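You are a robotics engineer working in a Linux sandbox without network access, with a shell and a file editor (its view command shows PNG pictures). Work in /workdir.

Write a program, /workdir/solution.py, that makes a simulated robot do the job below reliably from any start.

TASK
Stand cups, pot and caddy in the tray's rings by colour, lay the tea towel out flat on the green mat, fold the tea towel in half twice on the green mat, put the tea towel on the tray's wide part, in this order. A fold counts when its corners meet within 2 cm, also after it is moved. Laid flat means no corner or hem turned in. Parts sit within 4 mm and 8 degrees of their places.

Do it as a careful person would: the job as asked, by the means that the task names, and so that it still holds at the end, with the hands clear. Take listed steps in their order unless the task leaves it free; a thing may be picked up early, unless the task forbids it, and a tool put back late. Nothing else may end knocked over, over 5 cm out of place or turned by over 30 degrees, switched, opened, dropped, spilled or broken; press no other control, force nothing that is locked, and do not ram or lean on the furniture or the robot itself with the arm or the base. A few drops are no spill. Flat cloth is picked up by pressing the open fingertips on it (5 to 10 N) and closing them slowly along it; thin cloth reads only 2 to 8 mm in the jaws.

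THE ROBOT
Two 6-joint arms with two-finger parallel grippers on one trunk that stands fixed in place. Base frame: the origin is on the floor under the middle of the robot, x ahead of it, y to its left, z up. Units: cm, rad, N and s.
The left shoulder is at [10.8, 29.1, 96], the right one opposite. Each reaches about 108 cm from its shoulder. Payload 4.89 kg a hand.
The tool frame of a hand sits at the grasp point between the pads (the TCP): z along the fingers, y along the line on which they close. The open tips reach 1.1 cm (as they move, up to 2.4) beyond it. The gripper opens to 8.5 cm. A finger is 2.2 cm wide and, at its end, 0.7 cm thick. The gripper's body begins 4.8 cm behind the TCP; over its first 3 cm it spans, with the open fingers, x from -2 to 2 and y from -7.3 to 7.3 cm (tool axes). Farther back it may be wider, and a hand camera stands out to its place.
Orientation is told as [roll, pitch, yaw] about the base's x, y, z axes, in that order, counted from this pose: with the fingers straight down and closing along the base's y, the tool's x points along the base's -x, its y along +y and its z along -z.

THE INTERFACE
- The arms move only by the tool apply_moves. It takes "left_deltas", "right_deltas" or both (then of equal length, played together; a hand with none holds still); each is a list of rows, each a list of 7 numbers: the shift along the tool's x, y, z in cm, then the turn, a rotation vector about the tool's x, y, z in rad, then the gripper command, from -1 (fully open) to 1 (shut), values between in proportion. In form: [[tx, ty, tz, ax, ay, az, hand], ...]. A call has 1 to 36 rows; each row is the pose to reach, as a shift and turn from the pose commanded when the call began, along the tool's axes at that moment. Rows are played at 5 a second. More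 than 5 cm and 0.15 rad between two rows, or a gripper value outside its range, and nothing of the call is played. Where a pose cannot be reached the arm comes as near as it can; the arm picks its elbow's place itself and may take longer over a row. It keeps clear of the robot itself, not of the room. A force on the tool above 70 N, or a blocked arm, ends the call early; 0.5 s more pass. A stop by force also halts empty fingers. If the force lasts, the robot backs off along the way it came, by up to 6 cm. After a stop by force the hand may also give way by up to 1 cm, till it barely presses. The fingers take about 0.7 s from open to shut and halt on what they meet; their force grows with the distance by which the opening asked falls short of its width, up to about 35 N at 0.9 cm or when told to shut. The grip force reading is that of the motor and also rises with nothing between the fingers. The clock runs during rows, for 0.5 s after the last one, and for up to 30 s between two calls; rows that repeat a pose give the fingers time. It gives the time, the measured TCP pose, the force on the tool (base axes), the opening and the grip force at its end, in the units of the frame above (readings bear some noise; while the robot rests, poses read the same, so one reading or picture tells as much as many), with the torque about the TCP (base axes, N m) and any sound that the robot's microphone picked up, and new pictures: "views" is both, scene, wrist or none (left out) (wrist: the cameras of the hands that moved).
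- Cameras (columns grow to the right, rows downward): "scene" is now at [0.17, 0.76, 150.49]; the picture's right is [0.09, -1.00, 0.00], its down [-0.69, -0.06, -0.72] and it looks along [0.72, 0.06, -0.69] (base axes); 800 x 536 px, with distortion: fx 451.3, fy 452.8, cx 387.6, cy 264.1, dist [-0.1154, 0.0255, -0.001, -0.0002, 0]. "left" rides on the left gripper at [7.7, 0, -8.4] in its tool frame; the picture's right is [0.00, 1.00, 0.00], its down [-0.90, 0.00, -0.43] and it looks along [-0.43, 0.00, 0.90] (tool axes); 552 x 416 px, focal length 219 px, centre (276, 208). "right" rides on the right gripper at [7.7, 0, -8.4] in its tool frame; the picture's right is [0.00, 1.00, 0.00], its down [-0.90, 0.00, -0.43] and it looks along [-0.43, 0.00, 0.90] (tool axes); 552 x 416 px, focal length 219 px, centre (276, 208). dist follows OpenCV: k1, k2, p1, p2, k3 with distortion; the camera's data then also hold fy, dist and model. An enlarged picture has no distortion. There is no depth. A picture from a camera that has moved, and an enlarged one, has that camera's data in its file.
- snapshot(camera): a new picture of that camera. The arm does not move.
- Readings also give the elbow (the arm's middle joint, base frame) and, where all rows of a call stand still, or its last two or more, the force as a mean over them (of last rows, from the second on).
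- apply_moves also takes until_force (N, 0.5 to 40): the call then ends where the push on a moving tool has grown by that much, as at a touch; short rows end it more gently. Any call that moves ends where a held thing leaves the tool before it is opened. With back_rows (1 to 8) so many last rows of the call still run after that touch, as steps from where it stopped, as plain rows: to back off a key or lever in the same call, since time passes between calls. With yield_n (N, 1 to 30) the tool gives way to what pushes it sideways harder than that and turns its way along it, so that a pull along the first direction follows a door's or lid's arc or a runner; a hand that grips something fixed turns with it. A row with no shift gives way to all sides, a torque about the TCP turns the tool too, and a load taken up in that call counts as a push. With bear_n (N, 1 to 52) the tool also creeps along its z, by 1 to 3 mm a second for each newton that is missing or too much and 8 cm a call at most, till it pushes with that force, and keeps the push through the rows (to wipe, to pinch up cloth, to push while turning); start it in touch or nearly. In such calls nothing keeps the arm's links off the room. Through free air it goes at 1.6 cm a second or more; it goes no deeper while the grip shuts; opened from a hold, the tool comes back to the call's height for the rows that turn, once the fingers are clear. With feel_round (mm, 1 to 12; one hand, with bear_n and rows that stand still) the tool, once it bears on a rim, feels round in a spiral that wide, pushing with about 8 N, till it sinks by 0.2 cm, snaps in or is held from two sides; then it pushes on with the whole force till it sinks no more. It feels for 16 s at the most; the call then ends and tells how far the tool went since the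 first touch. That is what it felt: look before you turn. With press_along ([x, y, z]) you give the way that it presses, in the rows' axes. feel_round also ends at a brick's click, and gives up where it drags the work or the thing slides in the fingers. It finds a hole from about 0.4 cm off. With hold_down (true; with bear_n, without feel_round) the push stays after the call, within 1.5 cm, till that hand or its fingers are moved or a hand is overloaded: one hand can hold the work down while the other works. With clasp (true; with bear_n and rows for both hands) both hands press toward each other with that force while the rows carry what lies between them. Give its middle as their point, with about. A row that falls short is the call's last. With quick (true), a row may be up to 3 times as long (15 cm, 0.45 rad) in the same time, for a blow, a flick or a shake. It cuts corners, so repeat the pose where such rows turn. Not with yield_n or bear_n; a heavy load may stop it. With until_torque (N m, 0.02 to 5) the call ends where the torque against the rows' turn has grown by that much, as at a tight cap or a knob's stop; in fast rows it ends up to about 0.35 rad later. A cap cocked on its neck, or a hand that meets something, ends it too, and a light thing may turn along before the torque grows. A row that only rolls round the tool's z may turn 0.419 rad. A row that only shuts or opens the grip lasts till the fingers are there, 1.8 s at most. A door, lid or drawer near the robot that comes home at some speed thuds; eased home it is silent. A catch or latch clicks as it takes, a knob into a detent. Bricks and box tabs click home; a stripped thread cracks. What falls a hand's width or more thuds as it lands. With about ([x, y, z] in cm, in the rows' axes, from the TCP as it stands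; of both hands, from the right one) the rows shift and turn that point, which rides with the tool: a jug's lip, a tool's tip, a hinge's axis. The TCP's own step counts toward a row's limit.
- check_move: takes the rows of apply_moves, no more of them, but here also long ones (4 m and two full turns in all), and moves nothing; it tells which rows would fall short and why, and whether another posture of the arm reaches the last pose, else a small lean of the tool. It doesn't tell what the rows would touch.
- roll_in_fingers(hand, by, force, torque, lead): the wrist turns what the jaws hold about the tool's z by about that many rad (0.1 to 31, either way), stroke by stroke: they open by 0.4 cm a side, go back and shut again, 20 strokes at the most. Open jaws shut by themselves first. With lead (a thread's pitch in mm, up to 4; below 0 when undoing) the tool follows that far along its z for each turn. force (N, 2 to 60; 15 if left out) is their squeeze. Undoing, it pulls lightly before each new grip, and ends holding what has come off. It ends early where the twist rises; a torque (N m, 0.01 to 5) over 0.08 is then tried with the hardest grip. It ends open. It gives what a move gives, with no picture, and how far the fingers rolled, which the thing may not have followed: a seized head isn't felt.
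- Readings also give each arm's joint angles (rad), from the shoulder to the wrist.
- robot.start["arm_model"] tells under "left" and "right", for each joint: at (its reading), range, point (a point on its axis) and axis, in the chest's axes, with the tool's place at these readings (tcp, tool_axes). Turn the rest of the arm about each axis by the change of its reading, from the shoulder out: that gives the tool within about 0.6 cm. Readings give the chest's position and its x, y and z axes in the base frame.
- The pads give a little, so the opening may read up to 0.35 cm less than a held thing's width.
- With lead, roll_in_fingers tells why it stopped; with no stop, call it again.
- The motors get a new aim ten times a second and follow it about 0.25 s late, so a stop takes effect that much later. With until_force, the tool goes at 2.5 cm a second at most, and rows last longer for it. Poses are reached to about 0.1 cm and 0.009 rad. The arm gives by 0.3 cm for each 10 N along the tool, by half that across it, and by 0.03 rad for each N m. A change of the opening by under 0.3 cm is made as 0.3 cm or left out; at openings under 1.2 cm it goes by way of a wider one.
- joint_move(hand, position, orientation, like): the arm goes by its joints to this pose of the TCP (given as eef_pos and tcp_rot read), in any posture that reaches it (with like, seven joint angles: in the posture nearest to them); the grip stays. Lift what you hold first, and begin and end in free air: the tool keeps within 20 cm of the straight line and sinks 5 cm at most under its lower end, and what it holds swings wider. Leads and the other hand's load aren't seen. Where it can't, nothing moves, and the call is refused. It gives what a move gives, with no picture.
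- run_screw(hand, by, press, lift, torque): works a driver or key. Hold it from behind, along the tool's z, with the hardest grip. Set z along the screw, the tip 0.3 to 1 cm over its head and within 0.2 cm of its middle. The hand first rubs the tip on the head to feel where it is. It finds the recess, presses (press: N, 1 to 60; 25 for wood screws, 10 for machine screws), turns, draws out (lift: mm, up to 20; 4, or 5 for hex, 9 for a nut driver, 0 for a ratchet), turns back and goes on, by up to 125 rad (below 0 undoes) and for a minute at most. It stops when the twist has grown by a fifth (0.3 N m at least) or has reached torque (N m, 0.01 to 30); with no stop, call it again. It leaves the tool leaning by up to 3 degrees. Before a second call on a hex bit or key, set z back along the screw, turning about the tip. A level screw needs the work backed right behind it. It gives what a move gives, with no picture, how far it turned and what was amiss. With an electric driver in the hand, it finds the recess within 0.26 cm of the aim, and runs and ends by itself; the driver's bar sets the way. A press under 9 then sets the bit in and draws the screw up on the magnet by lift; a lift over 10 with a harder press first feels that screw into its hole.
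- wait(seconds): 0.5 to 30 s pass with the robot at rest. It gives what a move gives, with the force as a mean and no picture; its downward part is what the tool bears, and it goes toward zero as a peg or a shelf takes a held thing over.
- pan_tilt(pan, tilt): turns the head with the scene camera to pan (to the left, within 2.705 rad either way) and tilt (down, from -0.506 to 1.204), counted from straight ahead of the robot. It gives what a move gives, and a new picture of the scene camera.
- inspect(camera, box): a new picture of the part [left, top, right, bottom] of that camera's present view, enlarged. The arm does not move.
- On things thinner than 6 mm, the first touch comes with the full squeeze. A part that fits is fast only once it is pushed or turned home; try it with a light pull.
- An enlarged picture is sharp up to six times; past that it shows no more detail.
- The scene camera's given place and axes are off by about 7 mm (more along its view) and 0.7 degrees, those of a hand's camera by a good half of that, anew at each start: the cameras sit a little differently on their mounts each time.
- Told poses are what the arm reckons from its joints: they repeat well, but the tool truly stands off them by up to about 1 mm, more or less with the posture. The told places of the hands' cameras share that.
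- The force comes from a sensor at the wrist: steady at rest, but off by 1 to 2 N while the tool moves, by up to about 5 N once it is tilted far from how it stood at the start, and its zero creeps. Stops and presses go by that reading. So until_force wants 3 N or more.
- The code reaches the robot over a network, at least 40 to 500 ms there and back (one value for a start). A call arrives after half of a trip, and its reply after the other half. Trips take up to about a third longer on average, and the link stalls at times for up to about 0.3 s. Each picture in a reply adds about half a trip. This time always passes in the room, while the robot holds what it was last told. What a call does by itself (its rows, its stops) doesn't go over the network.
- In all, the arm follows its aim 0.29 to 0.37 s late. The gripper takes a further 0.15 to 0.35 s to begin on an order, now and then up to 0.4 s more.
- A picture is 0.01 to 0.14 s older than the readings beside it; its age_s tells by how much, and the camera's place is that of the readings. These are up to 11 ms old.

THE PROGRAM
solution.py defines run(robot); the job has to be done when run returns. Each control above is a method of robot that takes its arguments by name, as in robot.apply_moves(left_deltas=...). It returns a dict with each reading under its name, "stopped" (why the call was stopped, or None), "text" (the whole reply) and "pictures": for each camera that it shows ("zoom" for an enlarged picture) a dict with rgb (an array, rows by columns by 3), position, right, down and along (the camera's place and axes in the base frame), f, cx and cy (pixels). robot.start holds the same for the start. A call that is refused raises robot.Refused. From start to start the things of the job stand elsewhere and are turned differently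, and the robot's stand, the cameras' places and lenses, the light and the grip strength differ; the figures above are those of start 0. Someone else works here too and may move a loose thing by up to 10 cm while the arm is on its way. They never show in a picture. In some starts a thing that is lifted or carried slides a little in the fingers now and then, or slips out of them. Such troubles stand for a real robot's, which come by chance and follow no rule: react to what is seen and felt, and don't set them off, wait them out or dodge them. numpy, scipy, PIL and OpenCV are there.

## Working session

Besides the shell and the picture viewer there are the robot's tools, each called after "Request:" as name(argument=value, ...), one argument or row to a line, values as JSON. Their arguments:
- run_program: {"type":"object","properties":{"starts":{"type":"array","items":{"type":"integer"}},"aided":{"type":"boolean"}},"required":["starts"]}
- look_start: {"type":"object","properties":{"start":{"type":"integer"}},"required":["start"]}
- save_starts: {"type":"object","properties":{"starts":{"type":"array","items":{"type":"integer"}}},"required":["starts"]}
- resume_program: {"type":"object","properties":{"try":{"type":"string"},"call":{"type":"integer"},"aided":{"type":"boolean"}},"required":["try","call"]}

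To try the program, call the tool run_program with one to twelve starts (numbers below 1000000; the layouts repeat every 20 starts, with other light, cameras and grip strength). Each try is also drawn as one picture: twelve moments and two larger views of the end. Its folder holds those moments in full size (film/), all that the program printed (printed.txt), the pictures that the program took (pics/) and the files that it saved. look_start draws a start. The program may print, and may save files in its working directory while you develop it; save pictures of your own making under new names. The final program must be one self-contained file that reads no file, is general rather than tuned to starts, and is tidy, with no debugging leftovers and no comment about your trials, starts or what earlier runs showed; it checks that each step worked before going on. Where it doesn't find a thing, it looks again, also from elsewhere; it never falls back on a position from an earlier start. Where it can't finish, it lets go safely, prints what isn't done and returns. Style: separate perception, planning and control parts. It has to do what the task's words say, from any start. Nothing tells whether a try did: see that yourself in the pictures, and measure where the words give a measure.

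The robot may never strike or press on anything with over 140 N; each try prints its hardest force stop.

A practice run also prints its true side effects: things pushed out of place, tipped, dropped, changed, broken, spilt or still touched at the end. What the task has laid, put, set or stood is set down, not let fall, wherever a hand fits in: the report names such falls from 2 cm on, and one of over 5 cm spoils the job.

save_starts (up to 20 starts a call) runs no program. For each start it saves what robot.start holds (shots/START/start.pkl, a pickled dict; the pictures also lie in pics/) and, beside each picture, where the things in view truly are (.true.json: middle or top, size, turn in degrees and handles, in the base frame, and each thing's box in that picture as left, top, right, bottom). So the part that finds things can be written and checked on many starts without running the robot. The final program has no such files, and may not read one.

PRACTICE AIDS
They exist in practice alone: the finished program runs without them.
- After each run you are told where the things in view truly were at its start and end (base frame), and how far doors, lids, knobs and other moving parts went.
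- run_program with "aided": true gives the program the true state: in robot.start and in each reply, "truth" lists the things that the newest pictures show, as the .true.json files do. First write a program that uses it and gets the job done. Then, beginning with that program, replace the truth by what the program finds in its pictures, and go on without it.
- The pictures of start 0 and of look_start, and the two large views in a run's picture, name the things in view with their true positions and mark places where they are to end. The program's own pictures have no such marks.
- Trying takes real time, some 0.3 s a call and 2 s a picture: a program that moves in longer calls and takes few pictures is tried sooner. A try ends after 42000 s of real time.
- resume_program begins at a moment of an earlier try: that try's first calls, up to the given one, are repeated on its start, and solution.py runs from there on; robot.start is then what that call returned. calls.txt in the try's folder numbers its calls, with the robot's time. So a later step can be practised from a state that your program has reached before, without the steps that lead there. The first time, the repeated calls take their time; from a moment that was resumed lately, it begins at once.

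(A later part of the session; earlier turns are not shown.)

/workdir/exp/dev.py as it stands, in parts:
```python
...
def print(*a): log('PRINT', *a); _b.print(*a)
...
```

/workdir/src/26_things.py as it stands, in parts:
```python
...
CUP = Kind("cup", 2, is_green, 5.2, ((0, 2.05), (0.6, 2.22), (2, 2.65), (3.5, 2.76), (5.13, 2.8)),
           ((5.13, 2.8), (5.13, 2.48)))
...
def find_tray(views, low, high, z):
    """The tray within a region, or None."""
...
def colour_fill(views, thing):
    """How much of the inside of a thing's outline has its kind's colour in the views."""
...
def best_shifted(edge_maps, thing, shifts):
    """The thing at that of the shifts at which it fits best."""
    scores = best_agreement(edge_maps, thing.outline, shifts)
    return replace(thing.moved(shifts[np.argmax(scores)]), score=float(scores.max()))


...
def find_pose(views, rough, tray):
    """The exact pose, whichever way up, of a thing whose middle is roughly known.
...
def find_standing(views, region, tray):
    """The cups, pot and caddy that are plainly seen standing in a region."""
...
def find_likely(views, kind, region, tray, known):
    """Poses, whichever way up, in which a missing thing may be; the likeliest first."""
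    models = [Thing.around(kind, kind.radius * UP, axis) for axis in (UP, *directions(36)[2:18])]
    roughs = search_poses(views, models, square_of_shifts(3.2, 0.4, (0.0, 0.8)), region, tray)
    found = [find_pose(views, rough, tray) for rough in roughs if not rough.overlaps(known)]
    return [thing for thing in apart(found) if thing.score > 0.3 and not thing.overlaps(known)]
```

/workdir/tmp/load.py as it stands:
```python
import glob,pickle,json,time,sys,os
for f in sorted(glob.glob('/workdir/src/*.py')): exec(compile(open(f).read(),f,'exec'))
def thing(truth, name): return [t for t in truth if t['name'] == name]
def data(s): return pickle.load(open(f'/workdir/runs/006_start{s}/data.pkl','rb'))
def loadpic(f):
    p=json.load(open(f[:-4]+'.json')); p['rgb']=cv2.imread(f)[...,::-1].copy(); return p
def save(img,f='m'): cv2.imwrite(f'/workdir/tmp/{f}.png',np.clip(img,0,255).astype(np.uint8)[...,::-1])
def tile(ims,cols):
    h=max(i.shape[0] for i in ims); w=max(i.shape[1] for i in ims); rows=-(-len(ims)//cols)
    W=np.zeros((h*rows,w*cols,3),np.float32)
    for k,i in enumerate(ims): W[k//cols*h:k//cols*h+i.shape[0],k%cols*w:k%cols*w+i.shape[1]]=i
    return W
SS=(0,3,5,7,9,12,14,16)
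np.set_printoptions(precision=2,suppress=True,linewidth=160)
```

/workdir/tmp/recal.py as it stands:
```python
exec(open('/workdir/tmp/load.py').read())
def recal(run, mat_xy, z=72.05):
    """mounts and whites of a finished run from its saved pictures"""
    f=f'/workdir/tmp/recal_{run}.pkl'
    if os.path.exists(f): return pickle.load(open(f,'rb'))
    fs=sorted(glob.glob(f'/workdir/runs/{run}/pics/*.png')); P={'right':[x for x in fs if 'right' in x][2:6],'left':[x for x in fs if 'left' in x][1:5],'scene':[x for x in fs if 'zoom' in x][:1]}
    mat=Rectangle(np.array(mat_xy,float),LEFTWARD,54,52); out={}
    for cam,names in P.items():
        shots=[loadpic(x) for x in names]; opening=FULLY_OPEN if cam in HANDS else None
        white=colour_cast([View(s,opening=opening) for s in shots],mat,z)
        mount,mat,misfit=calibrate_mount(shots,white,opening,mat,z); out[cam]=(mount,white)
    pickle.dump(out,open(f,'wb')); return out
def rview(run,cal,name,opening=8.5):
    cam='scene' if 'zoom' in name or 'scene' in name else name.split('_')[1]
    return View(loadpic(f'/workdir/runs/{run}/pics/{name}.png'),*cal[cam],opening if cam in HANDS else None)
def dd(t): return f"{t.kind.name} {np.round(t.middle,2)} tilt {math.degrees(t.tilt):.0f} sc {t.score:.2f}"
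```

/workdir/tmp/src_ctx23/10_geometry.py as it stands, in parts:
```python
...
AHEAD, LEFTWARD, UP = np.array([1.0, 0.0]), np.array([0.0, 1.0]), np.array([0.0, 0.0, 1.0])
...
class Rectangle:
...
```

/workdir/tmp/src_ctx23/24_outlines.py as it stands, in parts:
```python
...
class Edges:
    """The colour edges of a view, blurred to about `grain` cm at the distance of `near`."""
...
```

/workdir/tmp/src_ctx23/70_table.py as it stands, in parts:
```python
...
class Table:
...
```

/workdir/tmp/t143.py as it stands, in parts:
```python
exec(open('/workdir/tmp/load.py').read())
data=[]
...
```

```bash
cd /workdir; cat src/72_tea_set.py; cat src/24_outlines.py
```

```text
# ======================================================================================
# The job: cups, pot and caddy into their rings
# ======================================================================================

@dataclass
class TeaSet:
    """The tray, the kind that each ring is meant for, the things that were found, and the rings
    in which the hand has felt a thing come down on the floor."""
    table: Table
    tray: Tray
    kinds: list
    things: list
    towel_spots: np.ndarray
    filled: frozenset

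    def seated(self, ring):
        return next((thing for thing in self.things
                     if ring in self.filled and thing.kind is self.kinds[ring] and thing.tilt < 0.1
                     and distance(thing.foot[:2], self.tray.seat(ring)[:2]) < 0.85), None)

    def missing(self, kind):
        return kind.count - sum(thing.kind is kind for thing in self.things)

    def others(self, thing):
        return [other for other in self.things if other is not thing]

    def obstacles_for(self, thing):
        return Obstacles(self.tray, self.others(thing), self.towel_spots,
                         self.table.farthest_x, self.table.tray_side[1][1] + 3.0)

    @property
    def is_complete(self):
        return all(map(self.seated, range(4)))

    @property
    def loose(self):
        seated = [self.seated(ring) for ring in range(4)]
        return [thing for thing in self.things if thing not in seated]


def view_table(rig, middle, corners, variant):
    """Views of a part of the table from the head and from two places of the left hand."""
    swing = 0.35 * (0, 1, -1)[variant % 3]
    rig.park(["left"])
    views = [rig.look("scene", corners)]
    for aside, yaw in ((8.0, swing - 0.5), (-8.0, swing + 0.5)):
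        rig.go("left", rig.arms["left"].viewpoint(middle + (0, aside, 0), 40.0, yaw, 0.15))
        views.append(rig.look("left"))
    return views


def view_tray_side(rig, table, variant):
    corners = table.mat.centre + list(itertools.product((-28.0, 30.0), (15.0, 69.0)))
    middle = table.mat.centre + ((-6.0, 38.0), (0.0, 42.0), (-11.0, 34.0))[variant % 3]
    return view_table(rig, at_height(middle, table.z), at_height(corners, table.z), variant)


def seek_missing(rig, tea_set, views, region):
    """Looks from close by at the places in a region where missing things may stand or lie."""
    def looked_at(guess):
        close_views = []
        for pose in close_viewpoints(rig.arms["left"], guess, tea_set.obstacles_for(None)):
            rig.go("left", pose)
            close_views.append(rig.look("left"))
        return find_pose(views + close_views, guess, tea_set.tray)

    for kind in filter(tea_set.missing, KINDS):
        found = []
        for guess in find_likely(views, kind, region, tea_set.tray, tea_set.things):
            found = apart(found + [looked_at(guess)])
            if sum(thing.score > 0.58 for thing in found) >= tea_set.missing(kind):
                break
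        for thing in found:
            if tea_set.missing(kind) and thing.score > 0.46 and not thing.overlaps(tea_set.things):
                tea_set.things.append(thing)


def survey_tea_set(rig, table, variant, known=None):
    """Finds the tray and the things. Rings that things hide keep the kinds known before."""
    views = view_tray_side(rig, table, variant)
    tray, fit = refine_tray(views, known.tray, known.things) if known else (None, 0.0)
    tray = tray if fit > 0.5 else find_tray(views, *table.tray_side, table.z)
    kinds = tray and (known.kinds if known else ring_kinds(views, tray))
    if not kinds:
        raise Trouble("the tray and its rings were not found")
    tea_set = TeaSet(table, tray, kinds, find_standing(views, table.things_side, tray),
                     stripe_spots(views[0], *table.clear_of_wall(*table.tray_side), table.z + 2.0),
                     known.filled if known else frozenset())
    if known and replace(tea_set, tray=known.tray).is_complete:
        tea_set.tray = known.tray
    seek_missing(rig, tea_set, views, table.things_side)
    if variant % 3 == 2 and any(map(tea_set.missing, KINDS)):
        views = view_table(rig, at_height(table.mat.centre, table.z),
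                           at_height(table.mat.corners(4.0), table.z), 0)
        seek_missing(rig, tea_set, views, table.other_side)
    return tea_set


def holds_thing(rig, kind):
    return rig.asked["left"] + 0.15 < rig.opening("left") < 2 * kind.radius + 0.2


def pick_up(rig, carry):
    """Looks at the thing from close by, grips it and lifts it to the carrying height."""
    def raised(height):
        return drawn_up(carry.grasp.pose(thing, carry.pick_spin), height)

    thing, name, width = carry.thing, carry.thing.kind.name, 2 * carry.thing.kind.radius
    rise = carry.obstacles.carried(thing).foot[2] - thing.foot[2]
    rig.preset(["left"], width + PICK_GAP)
    rig.go("left", raised(rise))
    view = rig.look("left")
    seen = refine_place([view], thing, 1.0)
    if seen.score < 0.25 or colour_share([view], seen)[0] < 0.15:
        raise Trouble(f"the {name} is no longer where it was")
    thing.foot = seen.foot
    if rig.go_until_touch("left", raised(min(rise, 5.0)), raised(0.0), pace=0.5, force=6.0):
        raise Trouble(f"the fingers met something above the {name}")
    rig.grip(["left"], width - SQUEEZE)
    if not holds_thing(rig, thing.kind):
        raise Trouble(f"the {name} is not between the fingers")
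    rig.carries_thing = True
    rig.go("left", raised(rise), pace=2.0)


def sight_ring(rig, tea_set, carry):
    """Notes from the hand's camera how the thing sits in the jaws and where the tray stands."""
    view, pose = rig.look("left"), rig.pose("left")
    held = refine_held(view, carry.grasp.held(carry.thing.kind, pose), pose.axes[:, 1])
    if held.score > 0.45:
        carry.grasp = Grasp.seen(held, pose)
    tray, fit = refine_tray([view], tea_set.tray, tea_set.others(carry.thing) + [held], reach=0.6)
    if fit < 0.35:
        raise Trouble("the tray is no longer where it was")
    tea_set.tray = tray


def lower_into_ring(rig, tea_set, carry, ring):
    """Steers the held thing over its ring by sight and lowers it till it stands on the floor."""
    def over_seat(above):
        return carry.grasp.pose(Thing(kind, tea_set.tray.seat(ring) + above * UP, UP), carry.goal_spin)

    def height():
        return carry.grasp.held(kind, rig.pose("left")).foot[2] - tea_set.tray.floor_z

    kind, arm = carry.thing.kind, rig.arms["left"]
    sight_ring(rig, tea_set, carry)
    clearance = carry.obstacles.clearance(*arm.shape_at(over_seat(0.4), 2 * kind.radius - 0.2))
    if clearance < -0.15 or not arm.reaches(over_seat(0.0), 0.3):
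        raise Trouble(f"the {kind.name} has shifted in the fingers")
    for _ in range(2):
        rig.go("left", over_seat(6.0), over_seat(1.9), pace=1.5)
        sight_ring(rig, tea_set, carry)
        rig.go_until_touch("left", over_seat(1.3), over_seat(-1.6), pace=0.2)
        if height() > 0.22:
            rig.feel_for_hole("left")
        if height() < 0.35 and holds_thing(rig, kind):
            return
    raise Trouble(f"the {kind.name} does not go into its ring")


def lower_onto_ground(rig, carry):
    rig.go_until_touch("left", carry.grasp.pose(carry.goal.moved(-0.5 * UP), carry.goal_spin), pace=0.4)


def let_go_of(rig, kind):
    rig.grip(["left"], 2 * kind.radius + RELEASE_GAP)
    rig.go("left", drawn_up(rig.pose("left"), CARRY_HEIGHT - Tray.FLOOR), pace=2.0)


def carry_out(rig, carry, lower):
    """Picks a thing up, brings it over its goal, lowers it and lets go; or else puts it back."""
    pick_up(rig, carry)
    try:
        rig.go("left", *carry.path(rig.arms["left"])[1:], pace=STEADY)
        lower()
    except Trouble:
        if holds_thing(rig, carry.thing.kind):
            path = carry.way_back.path(rig.arms["left"])
            rig.rise(["left"], path[0].position[2])
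            rig.go("left", *path[1:], pace=STEADY)
            lower_onto_ground(rig, carry.way_back)
            let_go_of(rig, carry.thing.kind)
        raise
    let_go_of(rig, carry.thing.kind)


def fill_ring(rig, tea_set, ring):
    """Brings a loose thing of the ring's kind into the ring, the handiest one unless one has tipped
    over. Tells whether it could."""
    goal = Thing(tea_set.kinds[ring], tea_set.tray.seat(ring), UP)
    things = [thing for thing in tea_set.loose if thing.kind is goal.kind]
    carry = cheapest(plan_carry(rig.arms["left"], thing, goal, tea_set.obstacles_for(thing))
                     for thing in [thing for thing in things if thing.tilt > 0.1] or things)
    if carry:
        carry_out(rig, carry, lambda: lower_into_ring(rig, tea_set, carry, ring))
        carry.thing.foot, carry.thing.axis = tea_set.tray.seat(ring), UP
        tea_set.filled |= {ring}
    return carry is not None


def make_way(rig, tea_set, ring):
    """Takes aside onto the mat whatever keeps a ring from being filled: a thing that blocks it or
    has tipped over, else a neighbour of the wanted thing, else that thing itself."""
    def remoteness(thing):
        places = [tea_set.tray.seat(ring)] + [other.middle for other in wanted if other is not thing]
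        nearest = min(distance(thing.middle[:2], place[:2]) for place in places)
        return min(nearest + 2.0 * (thing not in loose),
                   5.0 if thing.tilt > 0.1 else 9.5 if thing in wanted else math.inf)

    table, kind, loose = tea_set.table, tea_set.kinds[ring], tea_set.loose
    wanted = [thing for thing in loose if thing.kind is kind]
    spots = np.array([table.near_x, table.left_y]) + list(itertools.product((10, 18, 26), (-6, -12)))
    for thing in sorted(tea_set.things if wanted else [], key=remoteness):
        carry = remoteness(thing) < 10.0 and plan_aside(rig.arms["left"], thing, spots,
                                                        tea_set.obstacles_for(thing))
        if carry:
            return carry_out(rig, carry, lambda: lower_onto_ground(rig, carry))
    raise Trouble(f"no {kind.name} was found within reach")


def seat_tea_set(rig, table, tea_set=None):
    """Fills the rings until a fresh look shows each thing in its own; returns that look."""
    cleared_for = None
    for attempt in range(16):
        try:
            tea_set = survey_tea_set(rig, table, attempt, tea_set)
            if tea_set.is_complete:
                return tea_set
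            empty = [ring for ring in ring_order(rig.arms["left"], tea_set.tray)
                     if not tea_set.seated(ring)]
            for ring in sorted(empty, key=lambda ring: ring != cleared_for):
                if not fill_ring(rig, tea_set, ring):
                    make_way(rig, tea_set, ring)
                    cleared_for = ring
                    break
        except Trouble as trouble:
            print(f"Looking again: {trouble}.")
            rig.grip(["left"], min(max(rig.opening("left"), 2 * CUP.radius) + RELEASE_GAP, FULLY_OPEN))
        rig.rise(["left"], table.z + 22)
        rig.preset(["left"], FULLY_OPEN)
    raise Trouble("not all of the cups, pot and caddy could be stood in their rings")


# ======================================================================================
# Perception: matching the outlines of known shapes to a picture's edges
# ======================================================================================

class Edges:
    """The colour edges of a view, blurred to about `grain` cm at the distance of `near`."""

    def __init__(self, view, near, grain):
        self.view = view
        self.pixels_per_cm = view.focal[0] / distance(view.position, near)
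        blur = max(0.8, grain * self.pixels_per_cm)
        smooth = cv2.GaussianBlur(np.log(view.rgb + 25.0), (0, 0), max(0.8, blur / 2))
        dx, dy = (cv2.Sobel(smooth, cv2.CV_32F, *order) for order in ((1, 0), (0, 1)))
        tensor = np.dstack([(dx * dx + dy * dy).sum(axis=2), (dx * dx - dy * dy).sum(axis=2),
                            2 * (dx * dy).sum(axis=2)])
        self.tensor = cv2.GaussianBlur(tensor, (0, 0), blur / 2)
        noise = 1.5 * np.median(self.tensor[..., 0]) + 1e-4
        self.direction = np.float32(self.tensor[..., 1:] / (self.tensor[..., :1] + noise))

    def normals(self, points, tangents):
        step = self.view.project(points + 0.05 * tangents)[0] - self.view.project(points)[0]
        step /= np.maximum(np.linalg.norm(step, axis=-1, keepdims=True), 1e-9)
        return np.stack([-step[..., 1], step[..., 0]], axis=-1)

    @staticmethod
    def doubled(normals):
        x, y = normals[..., 0], normals[..., 1]
        return np.stack([x * x - y * y, 2 * x * y], axis=-1)

    def agreement(self, points, tangents, shifts):
        """For each shift of an outline: summed edge agreement, and how many points are seen."""
        wanted = self.doubled(self.normals(points, tangents))
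        found, seen = self.view.sample(self.direction, points + shifts[:, None])
        return ((found * wanted).sum(axis=-1) * seen).sum(axis=-1), seen.sum(axis=-1)

    def nearest(self, points, tangents, reach):
        """The strongest edge within reach across each outline point: pixel, normal, weight."""
        pixels, seen = self.view.project(points)
        normals = self.normals(points, tangents)
        offsets = np.linspace(-1, 1, 25) * max(reach * self.pixels_per_cm, 1.5)
        lines = np.float32(pixels[:, None] + offsets[:, None] * normals[:, None])
        wanted = self.doubled(normals)[:, None]
        across = (cv2.remap(self.tensor, lines, None, cv2.INTER_CUBIC)[..., 1:] * wanted).sum(-1)
        aligned = (cv2.remap(self.direction, lines, None, cv2.INTER_LINEAR) * wanted).sum(-1)
        peaks = (across >= np.roll(across, 1, axis=1)) & (across >= np.roll(across, -1, axis=1))
        peaks[:, [0, -1]] = False
        merit = peaks * np.maximum(across, 0) ** 0.25 * (1.2 - (offsets / offsets[-1]) ** 2)
        rows, best = np.arange(len(points)), np.argmax(merit, axis=1)
        weights = np.maximum(aligned[rows, best], 0) * peaks[rows, best] * seen
        return lines[rows, best], normals, weights


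def best_agreement(edge_maps, outline_in, shifts):
    """Mean agreement (-1 to 1) of an outline over several views, for each shift."""
    total, count = np.zeros(len(shifts)), np.zeros(len(shifts))
    for edges in edge_maps:
        points, tangents = outline_in(edges.view)
        if len(points):
            agreement, seen = edges.agreement(points, tangents, shifts)
            total += agreement / len(points)
            count += seen / len(points)
    return total / np.maximum(count, 0.6 * len(edge_maps))


def fit_outline(edge_maps, outline_in, moved, pose, reaches):
    """Refines a pose. outline_in(view, pose) gives the outline's points and tangents there,
    and moved(points, pose, change) the same points after a small change of the pose."""
    pose = np.array(pose, float)
    for reach in reaches:
        matches = []
        for edges in edge_maps:
            points, tangents = outline_in(edges.view, pose)
            if len(points):
                matches.append((edges, points, *edges.nearest(points, tangents, reach)))

        def misfits(change):
            parts = [weights / edges.pixels_per_cm * (normals * (
                edges.view.project(moved(points, pose, change))[0] - pixels)).sum(axis=1)
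                for edges, points, pixels, normals, weights in matches]
            return np.concatenate(parts + [0.02 * change])

        pose = pose + optimize.least_squares(misfits, np.zeros(len(pose)), loss="cauchy",
                                             f_scale=reach / 4).x
    return pose


def square_to(axis):
    """Two directions that are square to an axis and to each other."""
    first = unit(np.cross(axis, np.eye(3)[np.argmin(np.abs(axis))]))
    return np.array([first, np.cross(axis, first)])


def circles(foot, axis, rounds, count):
    """Points and tangents of circles round an axis, each given by its height and radius."""
    angles = np.arange(count) * 2 * math.pi / count
    outward = np.stack([np.cos(angles), np.sin(angles)], axis=1) @ square_to(axis)
    points = [foot + height * axis + radius * outward for height, radius in rounds]
    return np.reshape(points, (-1, 3)), np.tile(np.cross(axis, outward), (len(rounds), 1))


def silhouette(view, cloud, count):
    """Points and tangents along the outer outline of a convex cloud of points."""
    local = (cloud - view.position) @ view.axes
    if local[:, 2].min() < 1:
        return np.zeros((0, 3)), np.zeros((0, 3))
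    flat = np.float32(1000 * local[:, :2] / local[:, 2:])
    order = cv2.convexHull(flat, returnPoints=False)[:, 0]
    order = np.append(order, order[0])
    travelled = np.r_[0, np.cumsum(np.linalg.norm(np.diff(flat[order], axis=0), axis=1))]
    stations = (np.arange(count) + 0.5) * travelled[-1] / count
    piece = np.searchsorted(travelled, stations) - 1
    share = (stations - travelled[piece]) / np.diff(travelled)[piece]
    steps = np.diff(cloud[order], axis=0)[piece]
    return (cloud[order[piece]] + share[:, None] * steps,
            steps / np.linalg.norm(steps, axis=1, keepdims=True))


def joined(outlines):
    return tuple(np.concatenate(part) for part in zip(*outlines))


def directions(count):
    """Directions that are evenly spread over all of space."""
    heights, angles = 1 - (2 * np.arange(count) + 1) / count, np.arange(count) * math.pi * (3 - 5 ** 0.5)
    return at_height(np.sqrt(1 - heights ** 2)[:, None] * heading(angles).T, heights)


def square_of_shifts(reach, step, heights=(0.0,)):
    line = np.arange(-reach, reach + step / 2, step)
    return np.array(list(itertools.product(line, line, heights)))
```

```bash
cd /workdir; cat src/42_grasps.py; cat tmp/t130.py; grep -n "def is_white" -A8 src/*.py; grep -n "def is_" -A4 src/20_camera.py src/22_mat.py | head -70
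```

```text
# ======================================================================================
# Planning: how to carry a round thing
# ======================================================================================

PAD_POINT = np.array([0.0, 0.0, 0.9])
CARRY_HEIGHT = 7.2
PICK_GAP, RELEASE_GAP, SQUEEZE = 1.6, 0.6, 0.7


@dataclass
class Grasp:
    """How a thing sits in the jaws: its middle in tool axes, and the angle about the closing line
    by which the fingers lean from its axis."""
    middle: np.ndarray
    lean: float

    @classmethod
    def planned(cls, kind, lean, shallow):
        """Pads at about half height, with the fingertips well above the thing's foot."""
        sine, cosine = math.sin(lean), math.cos(lean)
        above_middle = 1.95 + cosine + FINGER_HALF_WIDTH * abs(sine) - kind.height / 2
        return cls(PAD_POINT + shallow * UP + above_middle * np.array([sine, 0.0, cosine]), lean)

    @classmethod
    def seen(cls, thing, pose):
        x, _, z = -thing.axis @ pose.axes
        return cls((thing.middle - pose.position) @ pose.axes, math.atan2(x, z))

    def held(self, kind, pose):
        """The thing that a hand at this pose holds."""
        return Thing.around(kind, pose.place_of(self.middle),
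                            -pose.axes @ (math.sin(self.lean), 0.0, math.cos(self.lean)))

    def pose(self, thing, spin):
        """The pose of a hand that holds the thing; spin is its yaw, were the thing upright."""
        tipping = turn(thing.tilt * unit(np.cross(UP, thing.axis)))
        axes = tipping @ Pose(UP, spin, self.lean * heading(spin)).axes
        return Pose.from_axes(thing.middle - axes @ self.middle, axes, spin)


def drawn_up(pose, height):
    """The pose raised in the plane of its jaws, so that they slide off what is between them."""
    way = UP - pose.axes[2, 1] * pose.axes[:, 1]
    return pose.shifted(height * way / way[2])


class Obstacles:
    """The tray, the things and the heaped towel; the window sill beyond farthest_x, and whatever
    may stand on the table beyond farthest_y."""

    def __init__(self, tray, things, towel_spots, farthest_x, farthest_y):
        self.tray, self.farthest_x, self.farthest_y = tray, farthest_x, farthest_y
        self.posts = np.array([[*(thing.middle + step * thing.axis)[:2], thing.kind.radius, thing.top_z]
                               for thing in things for step in (-1.6, 1.6)]).reshape(-1, 4)
        self.soft_posts = np.array([[*spot, 1.5, tray.table_z + 5.0]
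                                    for spot in towel_spots]).reshape(-1, 4)

    @staticmethod
    def room(aside, above):
        return np.hypot(np.maximum(aside, 0), np.maximum(above, 0)) + np.minimum(
            np.maximum(aside, above), 0)

    def room_to_posts(self, posts, centres, radii):
        aside = np.linalg.norm(centres[:, None, :2] - posts[:, :2], axis=2) - posts[:, 2]
        room = self.room(aside, centres[:, 2:] - posts[:, 3]) - np.reshape(radii, (-1, 1))
        return room.min(initial=math.inf)

    def room_round(self, spots, radius, posts=None):
        """How near something of that radius at any of the spots comes to a thing, seen from above."""
        return self.room_to_posts(self.posts if posts is None else posts,
                                  at_height(np.atleast_2d(spots), 0.0), radius)

    def carried(self, thing):
        """The thing at the height at which it is carried over them."""
        return thing.lifted_to(self.tray.table_z + CARRY_HEIGHT)

    def room_for_hand(self, pose, opening):
        centres, radii = hand_shape(opening)
        return self.room_to_posts(self.posts, pose.place_of(centres), radii)

    def leave_room_for(self, pinch):
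        """Whether a hand that pinches cloth is clear of the things and of the tray's walls."""
        return (self.tray.room_to_walls(pinch.spot) > pinch.opening / 2 + 1.3
                and self.room_for_hand(pinch.pose, pinch.opening) > 0.5)

    def room_to_flats(self, centres, radii):
        """How near some balls come to the table, the tray and the bounds."""
        heights = centres[:, 2] - self.tray.table_z
        to_walls = self.room(self.tray.room_to_walls(centres), heights - Tray.HEIGHT)
        to_ground = heights - Tray.FLOOR * (self.tray.footprint.margin(centres) > 0)
        to_sill = self.room(self.farthest_x - centres[:, 0], 15.0 - heights)
        to_beyond = self.room(self.farthest_y - centres[:, 1], heights - 13.0)
        return (np.min([to_walls, to_ground, to_sill, to_beyond], axis=0) - radii).min()

    def clearance(self, centres, radii):
        return min(self.room_to_flats(centres, radii), self.room_to_posts(self.posts, centres, radii))

    def crowding(self, centres, radii):
        """A cost for how near some balls come to anything; infinite where they might touch."""
        to_flats = self.room_to_flats(centres, radii)
        to_things = self.room_to_posts(self.posts, centres, radii)
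        if min(to_things, to_flats) < 0.25:
            return math.inf
        return (0.5 / min(to_things, 1.8) + 0.1 / min(to_flats, 0.6)
                + 0.15 * max(0.0, -self.room_to_posts(self.soft_posts, centres, radii)))


@dataclass
class Carry:
    """A thing's way to a goal: the grasp, and the hand's spin at either end."""
    thing: Thing
    goal: Thing
    obstacles: Obstacles
    grasp: Grasp
    pick_spin: float
    goal_spin: float
    cost: float = 0.0

    @property
    def way_back(self):
        return Carry(self.goal, self.thing, self.obstacles, self.grasp, self.goal_spin, self.pick_spin)

    def path(self, arm):
        """The hand's poses from over the thing's place to over its goal, round the other things."""
        def pose_at(via):
            share = distance(first, via) / max(distance(first, via) + distance(via, last), 1.0)
            return start.toward(end, share).shifted(at_height(via - first - share * (last - first), 0.0))

        def cost(via):
            spots = np.vstack([np.linspace(first, via, 16), np.linspace(via, last, 16)])
            overlap = max(0.0, 0.5 - self.obstacles.room_round(spots, self.thing.kind.radius))
            pose = pose_at(via)
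            free = (arm.reaches(pose)
                    and self.obstacles.crowding(*arm.shape_at(pose, FULLY_OPEN)) < math.inf)
            return distance(first, via) + distance(via, last) + 12.0 * overlap + 100.0 * (not free)

        start, end = (self.grasp.pose(self.obstacles.carried(thing), spin)
                      for thing, spin in ((self.thing, self.pick_spin), (self.goal, self.goal_spin)))
        first, last = self.thing.middle[:2], self.goal.middle[:2]
        vias = (first + last) / 2 + square_of_shifts(18.0, 3.0)[:, :2]
        return [start, pose_at(min(vias, key=cost)), end]


def spin_costs(arm, grasp, thing, gap, obstacles):
    """The spins with which a hand can have that grasp on a thing and lift it, each with its cost."""
    rise = obstacles.carried(thing).foot[2] - thing.foot[2]
    for spin in np.arange(-20, 21) * math.pi / 20 + math.remainder(angle_of(thing.axis), math.pi / 20):
        pose = grasp.pose(thing, spin)
        lean, roll = np.linalg.norm(pose.lean), abs(pose.axes[2, 1])
        if lean < 1.15 and roll < 0.6 and all(arm.reaches(drawn_up(pose, z), 1.5) for z in (0.0, rise)):
            cost = obstacles.crowding(*arm.shape_at(pose, 2 * thing.kind.radius + gap))
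            if cost < math.inf:
                yield spin, cost + 0.6 * lean ** 2 + roll + 0.04 * abs(spin)


def plan_carry(arm, thing, goal, obstacles):
    """The cheapest way to bring a thing to a goal, or None."""
    def least_cost(lean, shallow):
        return 0.5 * shallow + 0.6 * sum((abs(lean) - end.tilt) ** 2 for end in (thing, goal))

    if obstacles.room_round(goal.middle, thing.kind.radius) < 0.0:
        return None
    best = None
    for lean, shallow in sorted(itertools.product(np.arange(-2.6, 2.61, 0.1), (0.0, 0.6)),
                                key=lambda pair: least_cost(*pair)):
        if least_cost(lean, shallow) > (best.cost - 0.9 if best else 2.5):
            break
        grasp = Grasp.planned(thing.kind, lean, shallow)
        ends = itertools.product(spin_costs(arm, grasp, thing, PICK_GAP, obstacles),
                                 spin_costs(arm, grasp, goal, RELEASE_GAP, obstacles))
        best = cheapest([best] + [Carry(thing, goal, obstacles, grasp, first, last,
                                        0.5 * shallow + a + b + 0.06 * abs(first - last))
                                  for (first, a), (last, b) in ends])
    return best


def cheapest(plans):
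    return min(filter(None, plans), key=lambda plan: plan.cost, default=None)


def close_viewpoints(arm, thing, obstacles):
    """Up to three poses that show a thing from close by, each from another side."""
    poses = []
    for yaw in (-1.2, 0.0, 1.2):
        options = (arm.viewpoint(thing.middle, 24.0, yaw, 0.1, lean * AHEAD) for lean in (0.0, 0.3, 0.6))
        with contextlib.suppress(Trouble):
            poses += itertools.islice((pose for pose in options if obstacles.crowding(
                *arm.shape_at(pose, FULLY_OPEN)) < math.inf), 1)
    return poses


def plan_aside(arm, thing, spots, obstacles):
    """A way to stand a thing on the freest of some spots, or None. If the hand can't stand it up
    in one go, it lays it there, with its foot pointing away if it can, as it can take it best."""
    spot = max(spots, key=lambda spot: min(10.0, obstacles.room_round(spot, 0.0),
                                           obstacles.room_round(spot, 0.0, obstacles.soft_posts)))
    axes = [UP] + [at_height(-heading(angle_of(arm.outward(spot)) + step * math.pi / 4), 0.0)
                   for step in sorted(range(-3, 5), key=abs)]
    goals = (Thing.around(thing.kind, at_height(spot, 0.0), axis).lifted_to(obstacles.tray.table_z)
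             for axis in axes)
    return next(filter(None, (plan_carry(arm, thing, goal, obstacles) for goal in goals)), None)


def ring_order(arm, tray):
    """The rings along their row from the far end on, so that the hand needn't reach over any."""
    far_first = distance(tray.seat(0), arm.base) > distance(tray.seat(3), arm.base)
    return (0, 1, 2, 3) if far_first else (3, 2, 1, 0)
exec(open('/workdir/tmp/recal.py').read())
G=pickle.load(open('/workdir/tmp/potG.pkl','rb')); part=int(sys.argv[1])
G=[g for g in G if g['true']][::3]+[g for g in G if not g['true']][::2]; G=G[part::2]
_init=Edges.__init__; MODE=[0]
def init(self,view,near,grain):
    _init(self,view,near,grain); m=MODE[0]
    if m==0: return
    level=cv2.GaussianBlur(view.rgb.mean(axis=2),(0,0),2)+25; tr=self.tensor[...,0]
    if m==1: noise=1.5*np.median(tr*level**2)/level**2+1e-4
    if m==2: noise=0.4*np.median(tr)+1e-4+0*tr
    if m==3: noise=0.5*np.median(tr*level**2)/level**2+1e-4
    self.direction=np.float32(self.tensor[...,1:]/(tr+noise)[...,None])
Edges.__init__=init
for g in G:
    cal=recal(g['run'],g['mat']); V=[rview(g['run'],cal,n) for n in g['far']]; C=[rview(g['run'],cal,n) for n in g['close']]
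    tray=Tray(np.array(g['tray'][0]),math.radians(g['tray'][1]),72.05); MODE[0]=0
    t=find_pose(V+C,Thing.around(POT,g['target'],UP),tray); o=[]
    for m in range(4):
        MODE[0]=m
        o+=[best_shifted([Edges(v,t.middle,0.06) for v in vs],t,square_of_shifts(0.1,0.1)).score for vs in (V,C)]
    print('TRUE ' if g['true'] else 'false',g['run'][-3:],np.round(t.middle,0),f"tilt {math.degrees(t.tilt):3.0f} {t.score:.2f} fill {colour_fill(V+C,t):.2f}",np.array(o),flush=True)
src/20_camera.py:103:def is_white(rgb):
src/20_camera.py-104-    over_red, blue_over = chroma(rgb)
src/20_camera.py-105-    return (np.abs(over_red + 0.03) < 0.13) & (np.abs(blue_over + 0.02) < 0.15)
src/20_camera.py-106-
src/20_camera.py-107-
src/20_camera.py-108-def is_wood(rgb):
src/20_camera.py-109-    over_red, blue_over = chroma(rgb)
src/20_camera.py-110-    return (np.abs(over_red + 0.2) < 0.17) & (np.abs(blue_over + 0.42) < 0.28)
src/20_camera.py-111-
src/20_camera.py:87:def is_green(rgb):
src/20_camera.py-88-    """Holds under glare too, and whether a camera's cast is warm or cold."""
src/20_camera.py-89-    over_red, blue_over = chroma(rgb)
src/20_camera.py-90-    return (over_red - blue_over > 0.14) & (over_red + blue_over > -0.25) & (blue_over < 0.1)
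src/20_camera.py-91-
--
src/20_camera.py:93:def is_blue(rgb):
src/20_camera.py-94-    over_red, blue_over = chroma(rgb)
src/20_camera.py-95-    return (blue_over > 0.2) & (over_red > 0.1)
src/20_camera.py-96-
src/20_camera.py-97-
src/20_camera.py:98:def is_red(rgb):
src/20_camera.py-99-    over_red, blue_over = chroma(rgb)
src/20_camera.py-100-    return (over_red < -0.55) & (blue_over > -0.45)
src/20_camera.py-101-
src/20_camera.py-102-
src/20_camera.py:103:def is_white(rgb):
src/20_camera.py-104-    over_red, blue_over = chroma(rgb)
src/20_camera.py-105-    return (np.abs(over_red + 0.03) < 0.13) & (np.abs(blue_over + 0.02) < 0.15)
src/20_camera.py-106-
src/20_camera.py-107-
src/20_camera.py:108:def is_wood(rgb):
src/20_camera.py-109-    over_red, blue_over = chroma(rgb)
src/20_camera.py-110-    return (np.abs(over_red + 0.2) < 0.17) & (np.abs(blue_over + 0.42) < 0.28)
src/20_camera.py-111-
src/20_camera.py-112-
src/20_camera.py:113:def is_brownish(rgb):
src/20_camera.py-114-    return chroma(rgb)[1] < -0.1
src/20_camera.py-115-
src/20_camera.py-116-
src/20_camera.py-117-def rough_cast(rgb):
```

```bash
cd /workdir; cat runs/056_start247/printed.txt; cat runs/056_start246/printed.txt | sort | uniq -c; ls runs/056_start247/pics | grep png | tr '\n' ' '; cat tmp/t127.py
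```

```text
Looking again: stopped in row 6 (left hand): the held thing left the tool; the commanded pose is now the measured one.
Looking again: stopped in row 5 (left hand): the held thing left the tool; the commanded pose is now the measured one.
Looking again: no cup was found within reach.
Looking again: no cup was found within reach.
Looking again: stopped in row 6 (left hand): the held thing left the tool; the commanded pose is now the measured one.
Looking again: no pot was found within reach.
Looking again: no pot was found within reach.
Looking again: no pot was found within reach.
Looking again: no pot was found within reach.
Looking again: no pot was found within reach.
Looking again: no pot was found within reach.
Looking again: no pot was found within reach.
Looking again: no pot was found within reach.
Looking again: no pot was found within reach.
Looking again: no pot was found within reach.
Stopped: not all of the cups, pot and caddy could be stood in their rings. Not done: stand cups, pot and caddy in their rings; spread the towel, fold it twice and put it on the tray; make sure that cups, pot and caddy still stand in their rings.
     15 Looking again: no pot was found within reach.
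      1 Stopped: not all of the cups, pot and caddy could be stood in their rings. Not done: stand cups, pot and caddy in their rings; spread the towel, fold it twice and put it on the tray; make sure that cups, pot and caddy still stand in their rings.
000_left.png 000_right.png 000_scene.png 002_right.png 005_scene.png 013_right.png 014_left.png 016_right.png 017_left.png 020_right.png 021_left.png 023_right.png 024_left.png 027_zoom.png 028_zoom.png 030_left.png 033_left.png 036_left.png 045_zoom.png 048_left.png 050_left.png 053_left.png 055_left.png 058_left.png 061_left.png 071_zoom.png 073_left.png 075_left.png 078_left.png 080_left.png 082_left.png 085_zoom.png 087_left.png 089_left.png 092_left.png 097_left.png 100_left.png 108_zoom.png 110_left.png 112_left.png 115_left.png 117_left.png 119_left.png 121_left.png 124_left.png 126_left.png 128_left.png 132_zoom.png 135_left.png 137_left.png 140_left.png 142_left.png 144_left.png 146_left.png 153_left.png 155_left.png 161_left.png 168_zoom.png 170_left.png 172_left.png 175_left.png 177_left.png 179_left.png 182_left.png 184_left.png 186_left.png 190_left.png 192_left.png 194_left.png 196_zoom.png 198_left.png 200_left.png 203_left.png 213_zoom.png 216_left.png 218_left.png 220_left.png 223_left.png 225_left.png 229_zoom.png 231_left.png 233_left.png 236_left.png 238_left.png 240_left.png 244_zoom.png 246_left.png 248_left.png 251_left.png 253_left.png 255_left.png 258_left.png 260_left.png 262_left.png 264_zoom.png 266_left.png 268_left.png 272_zoom.png 274_left.png 276_left.png 279_left.png 281_left.png 283_left.png 286_left.png 288_left.png 290_left.png 294_zoom.png 296_left.png 298_left.png 301_left.png 303_left.png 305_left.png 309_zoom.png 311_left.png 313_left.png 316_left.png 318_left.png 320_left.png 323_left.png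 325_left.png 327_left.png 330_left.png 332_left.png 334_left.png 336_zoom.png 338_left.png 341_left.png 344_zoom.png 346_left.png 348_left.png 351_left.png 353_left.png 355_left.png 358_left.png 360_left.png 362_left.png 366_zoom.png 368_left.png 370_left.png 373_left.png 375_left.png 377_left.png 380_left.png 382_left.png 384_left.png 387_left.png 389_left.png 391_left.png 395_zoom.png 397_left.png 399_left.png 402_left.png 404_left.png 406_left.png 409_left.png 411_left.png 413_left.png 416_left.png 418_left.png 420_left.png 422_zoom.png 424_left.png 426_left.png 430_zoom.png 432_left.png 434_left.png 436_left.png 438_left.png 440_left.png 443_left.png 445_left.png 447_left.png 451_left.png 453_left.png 455_left.png exec(open('/workdir/tmp/recal.py').read())
run='056_start246'; cal=recal(run,(84,-20.2)); print(cal)
V=[rview(run,cal,n) for n in ('028_zoom','030_left','033_left')]; C=[rview(run,cal,n) for n in ('036_left','038_left','041_left')]
tray=Tray(np.array([92.4,31.1]),math.radians(1),72.05); table=Table(72.05,Rectangle(np.array([84,-20.2]),LEFTWARD,54,52),55)
pot=Thing(POT,np.array([60.5,14.8,72.05]),UP)
for v in V+C: print('single',dd(refine_place([v],pot,0.3)),round(colour_fill([v],pot),2))
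print(dd(refine_place(V,pot,0.5)),dd(refine_place(V+C,pot,0.5)),dd(find_pose(V+C,pot,tray)))
st=find_standing(V,table.things_side,tray); print([dd(t) for t in st])
print([dd(t) for t in find_likely(V,POT,table.things_side,tray,st)])
ims=[]
for v in V+C:
    c=v.project(pot.middle)[0]; r=int(5*v.focal[0]/distance(v.position,pot.middle)); M=np.float32([[200/r,0,200-c[0]*200/r],[0,200/r,200-c[1]*200/r]])
    im=cv2.warpAffine(np.float32(v.raw),M,(400,400),flags=cv2.INTER_CUBIC); im=np.clip((im-150)*2.4,0,255); im2=im.copy()
    for p in v.project(pot.outline(v)[0])[0]: cv2.circle(im2,tuple(int(x) for x in M@np.r_[p,1]),2,(255,0,0),-1)
    ims+=[im2]
save(tile(ims,3))
```

```bash
cd /workdir; cat > tmp/t145.py <<'E'
exec(open('/workdir/tmp/load.py').read())
R=sys.argv[1]+'/pics/'; sel=[int(a) for a in sys.argv[3:]]
ns=sorted((int(f.split('_')[0]),f) for f in os.listdir(R) if f.endswith('png'))
ims=[]; cols=int(sys.argv[2])
for n,f in ns:
    if n not in sel: continue
    im=cv2.imread(R+f)[...,::-1]; s=(1800/cols)/im.shape[1]; im=cv2.resize(im,None,fx=s,fy=s,interpolation=cv2.INTER_AREA).copy()[:int(1350/cols)]
    cv2.putText(im,f[:-4],(3,14),0,0.5,(255,255,0),1); ims.append(im)
save(tile(ims,cols))
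E
python3 tmp/t145.py runs/056_start247 5 28 36 45 53 55 58 61 71 85 92 97 100 108 112 132 153 155 161 168 196 203 213 216 229
```

```text
(no output)
```

View /workdir/tmp/m.png

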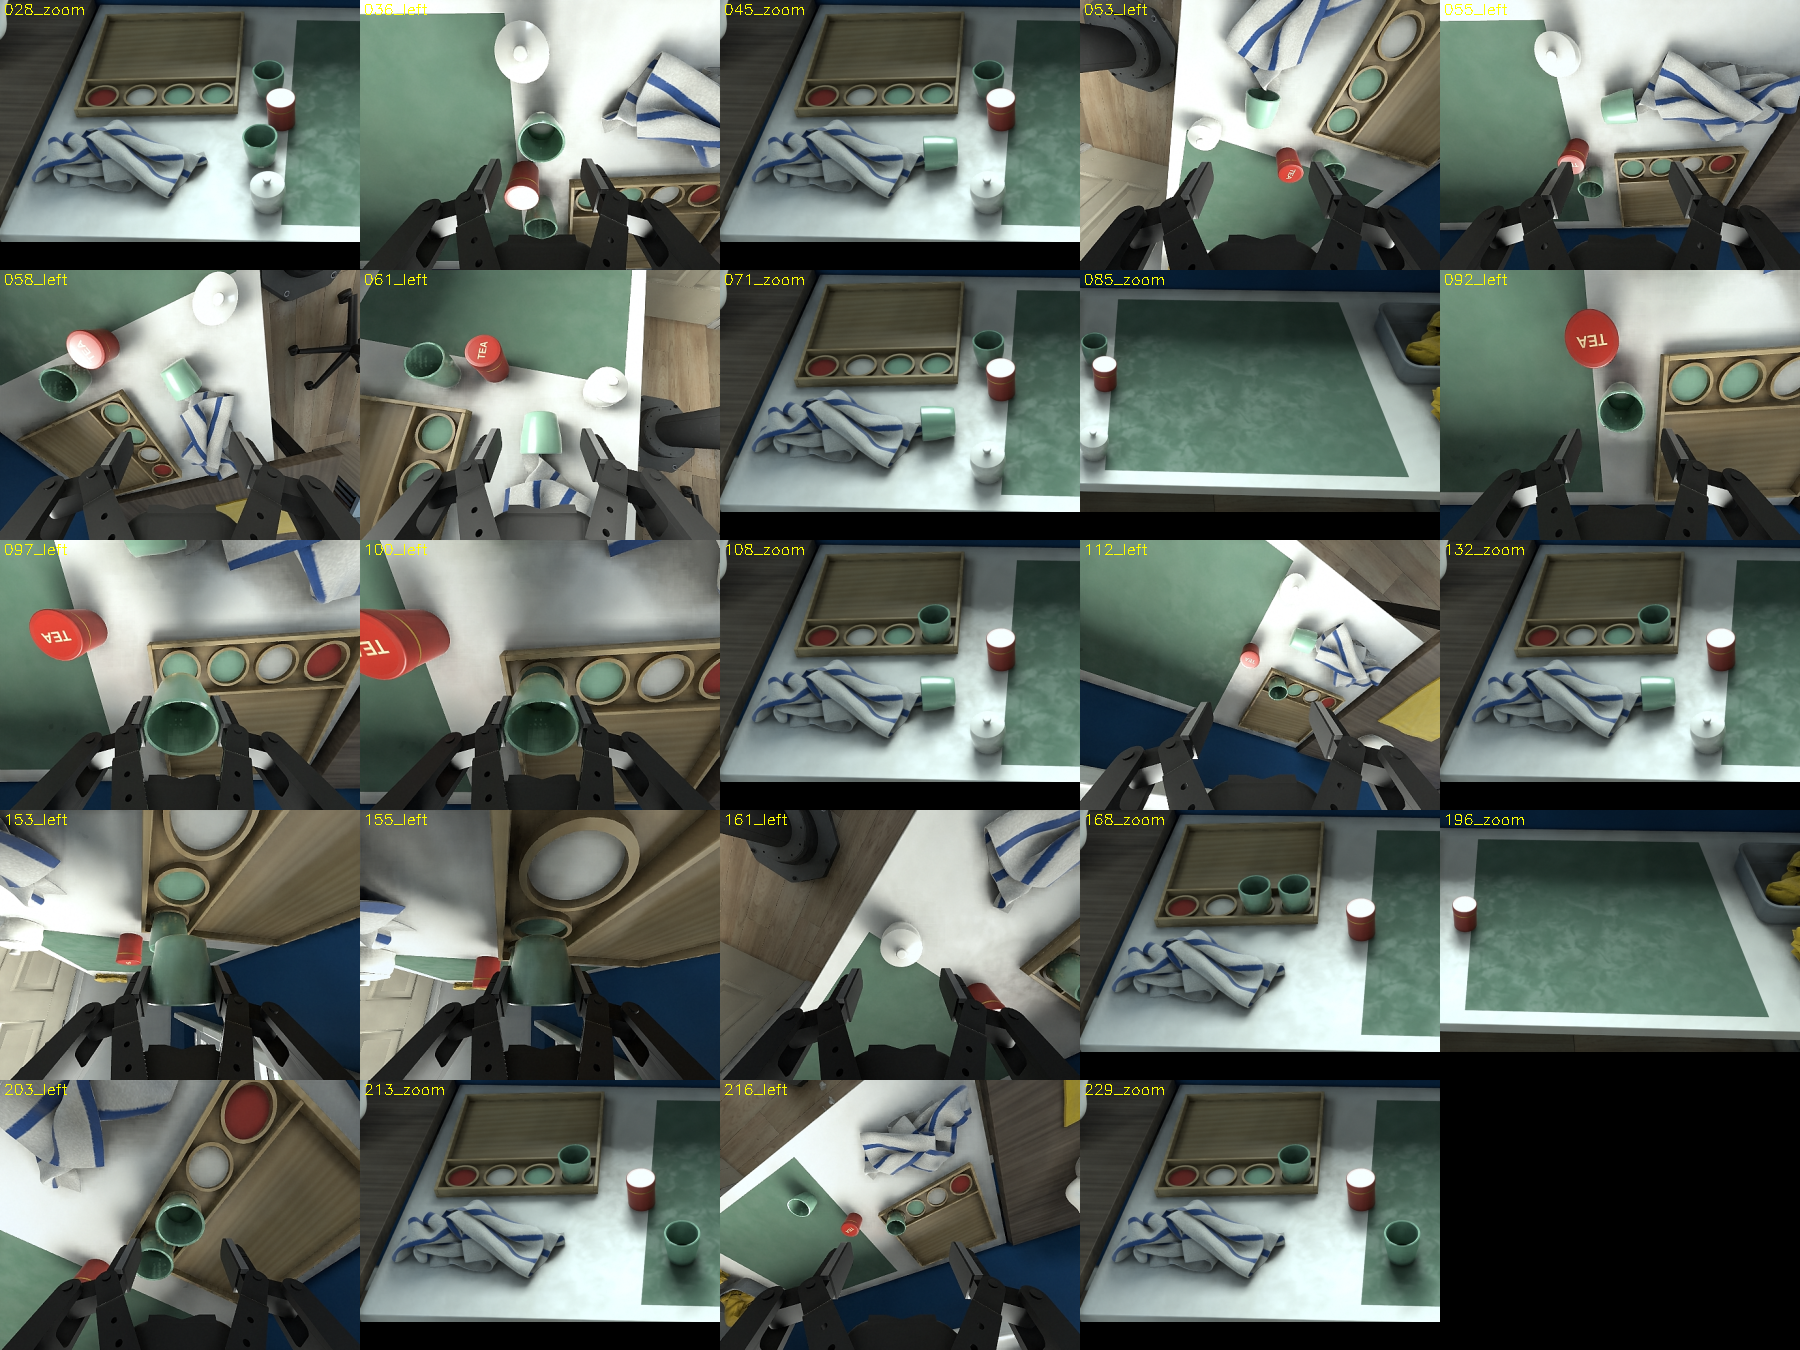

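```bash
cd /workdir; cat > tmp/t146.py <<'E'
exec(open('/workdir/tmp/recal.py').read())
run='056_start247'; cal=recal(run,(84,-20.2)); table=Table(72.05,Rectangle(np.array([84,-20.2]),LEFTWARD,54,52),55)
for far,close in ((('045_zoom','048_left','050_left'),('053_left','055_left','058_left')),(('071_zoom','073_left','075_left'),('078_left','080_left','082_left')),(('108_zoom','110_left','112_left'),('115_left','117_left','119_left')),(('132_zoom','135_left','137_left'),('140_left','142_left','144_left'))):
    V=[rview(run,cal,n) for n in far]; C=[rview(run,cal,n) for n in close]
    tray=find_tray(V,*table.tray_side,72.05)
    st=find_standing(V,table.things_side,tray); print([dd(t) for t in st])
    L=find_likely(V,CUP,table.things_side,tray,st); print('  likely',[dd(t) for t in L])
    for g in L[:1]:
        t=find_pose(V+C,g,tray); print('  close',dd(t),'fills',[round(colour_fill([v],t),2) for v in V+C],'edges',[round(best_shifted([Edges(v,t.middle,0.06)],t,np.zeros((1,3))).score,2) for v in V+C])
E
python3 tmp/t146.py; sed -n 60,143p src/20_camera.py
```

```text
['cup [87.83 10.85 74.65] tilt 0 sc 0.78', 'pot [62.4   8.91 74.9 ] tilt 0 sc 0.55', 'caddy [80.1  8.1 74.9] tilt 0 sc 0.89']
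  likely ['cup [70.21 17.38 74.58] tilt 83 sc 0.70', 'cup [ 89.78 -17.99  75.47] tilt 50 sc 0.35']
  close cup [70.22 17.37 74.66] tilt 84 sc 0.69 fills [np.float64(0.88), np.float64(0.84), np.float64(1.0), np.float64(0.92), np.float64(0.92), np.float64(1.0)] edges [0.74, 0.74, 0.63, 0.7, 0.67, 0.66]
['cup [87.82 10.87 74.65] tilt 0 sc 0.75', 'pot [62.39  8.97 74.9 ] tilt 0 sc 0.58', 'caddy [80.03  8.14 74.9 ] tilt 0 sc 0.91']
  likely ['cup [ 61.   -10.7   74.37] tilt 86 sc 0.38', 'cup [ 60.95 -20.32  74.2 ] tilt 82 sc 0.32']
  close cup [ 60.97 -11.44  73.98] tilt 83 sc 0.38 fills [np.float64(0.0), np.float64(1.0), np.float64(1.0), np.float64(1.0), np.float64(1.0), np.float64(1.0)] edges [0.0, 0.7, 0.3, 0.36, 0.24, 0.3]
['cup [85.71 20.2  75.25] tilt 0 sc 0.81', 'caddy [80.05  8.14 74.9 ] tilt 0 sc 0.87']
  likely ['cup [69.33 17.65 74.82] tilt 51 sc 0.33']
  close cup [70.17 17.73 74.61] tilt 86 sc 0.68 fills [np.float64(0.76), np.float64(0.96), np.float64(0.88), np.float64(0.84), np.float64(0.75), np.float64(0.96)] edges [0.75, 0.72, 0.52, 0.8, 0.77, 0.54]
['cup [85.7  20.18 75.25] tilt 0 sc 0.80', 'pot [62.39  8.92 74.9 ] tilt 0 sc 0.53', 'caddy [80.09  8.1  74.9 ] tilt 0 sc 0.90']
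  likely ['cup [70.16 17.74 74.61] tilt 84 sc 0.71', 'cup [96.56  3.88 75.63] tilt 96 sc 0.41']
  close cup [70.21 17.75 74.6 ] tilt 84 sc 0.70 fills [np.float64(0.76), np.float64(0.92), np.float64(0.88), np.float64(0.96), np.float64(0.88), np.float64(1.0)] edges [0.75, 0.73, 0.61, 0.74, 0.7, 0.69]

class TopView:
    """A rectangular piece of a level plane as if seen from straight above."""

    def __init__(self, view, low, high, z, cell):
        self.low, self.cell = np.asarray(low, float), cell
        shape = np.ceil((np.asarray(high) - self.low) / cell).astype(int)
        self.grid = self.place(np.moveaxis(np.indices(shape), 0, -1))
        self.rgb, self.seen = view.sample(view.rgb, at_height(self.grid, z))

    def place(self, index):
        return self.low + np.asarray(index) * self.cell

    def lookup(self, image, points):
        """Values of an image on this grid at the nearest cells; zero beyond its border."""
        index = np.rint((np.asarray(points)[..., :2] - self.low) / self.cell).astype(int)
        inside = ((index >= 0) & (index < image.shape[:2])).all(axis=-1)
        index = index * inside[..., None]
        return image[index[..., 0], index[..., 1]] * inside


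def chroma(rgb):
    """Log ratios green to red and blue to green: colour apart from brightness."""
    logs = np.log(np.maximum(rgb, 0) + 6.0)
    return logs[..., 1] - logs[..., 0], logs[..., 2] - logs[..., 1]


def is_green(rgb):
    """Holds under glare too, and whether a camera's cast is warm or cold."""
    over_red, blue_over = chroma(rgb)
    return (over_red - blue_over > 0.14) & (over_red + blue_over > -0.25) & (blue_over < 0.1)


def is_blue(rgb):
    over_red, blue_over = chroma(rgb)
    return (blue_over > 0.2) & (over_red > 0.1)


def is_red(rgb):
    over_red, blue_over = chroma(rgb)
    return (over_red < -0.55) & (blue_over > -0.45)


def is_white(rgb):
    over_red, blue_over = chroma(rgb)
    return (np.abs(over_red + 0.03) < 0.13) & (np.abs(blue_over + 0.02) < 0.15)


def is_wood(rgb):
    over_red, blue_over = chroma(rgb)
    return (np.abs(over_red + 0.2) < 0.17) & (np.abs(blue_over + 0.42) < 0.28)


def is_brownish(rgb):
    return chroma(rgb)[1] < -0.1


def rough_cast(rgb):
    """A camera's colour cast, if the brightest parts of its picture are truly white."""
    colours = np.float32(rgb).reshape(-1, 3)
    bright = colours[colours.min(axis=1) >= np.percentile(colours.min(axis=1), 92)]
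    return np.median(bright / np.maximum(bright.mean(axis=1, keepdims=True), 1), axis=0)


def disc(radius):
    size = 2 * int(round(radius)) + 1
    return cv2.getStructuringElement(cv2.MORPH_ELLIPSE, (size, size))


def opened(mask, radius):
    return cv2.morphologyEx(np.uint8(mask), cv2.MORPH_OPEN, disc(radius)) > 0


def closed(mask, radius):
    return cv2.morphologyEx(np.uint8(mask), cv2.MORPH_CLOSE, disc(radius)) > 0


def heaviest_patch(mask, weight=None):
    """The connected part of a mask with the most cells, or with the most weight."""
    labels, count = ndimage.label(mask)
    if count == 0:
        return mask
    sums = np.bincount(labels.ravel(), (mask if weight is None else weight & mask).ravel())
    return (labels == np.argmax(sums)) & mask
```

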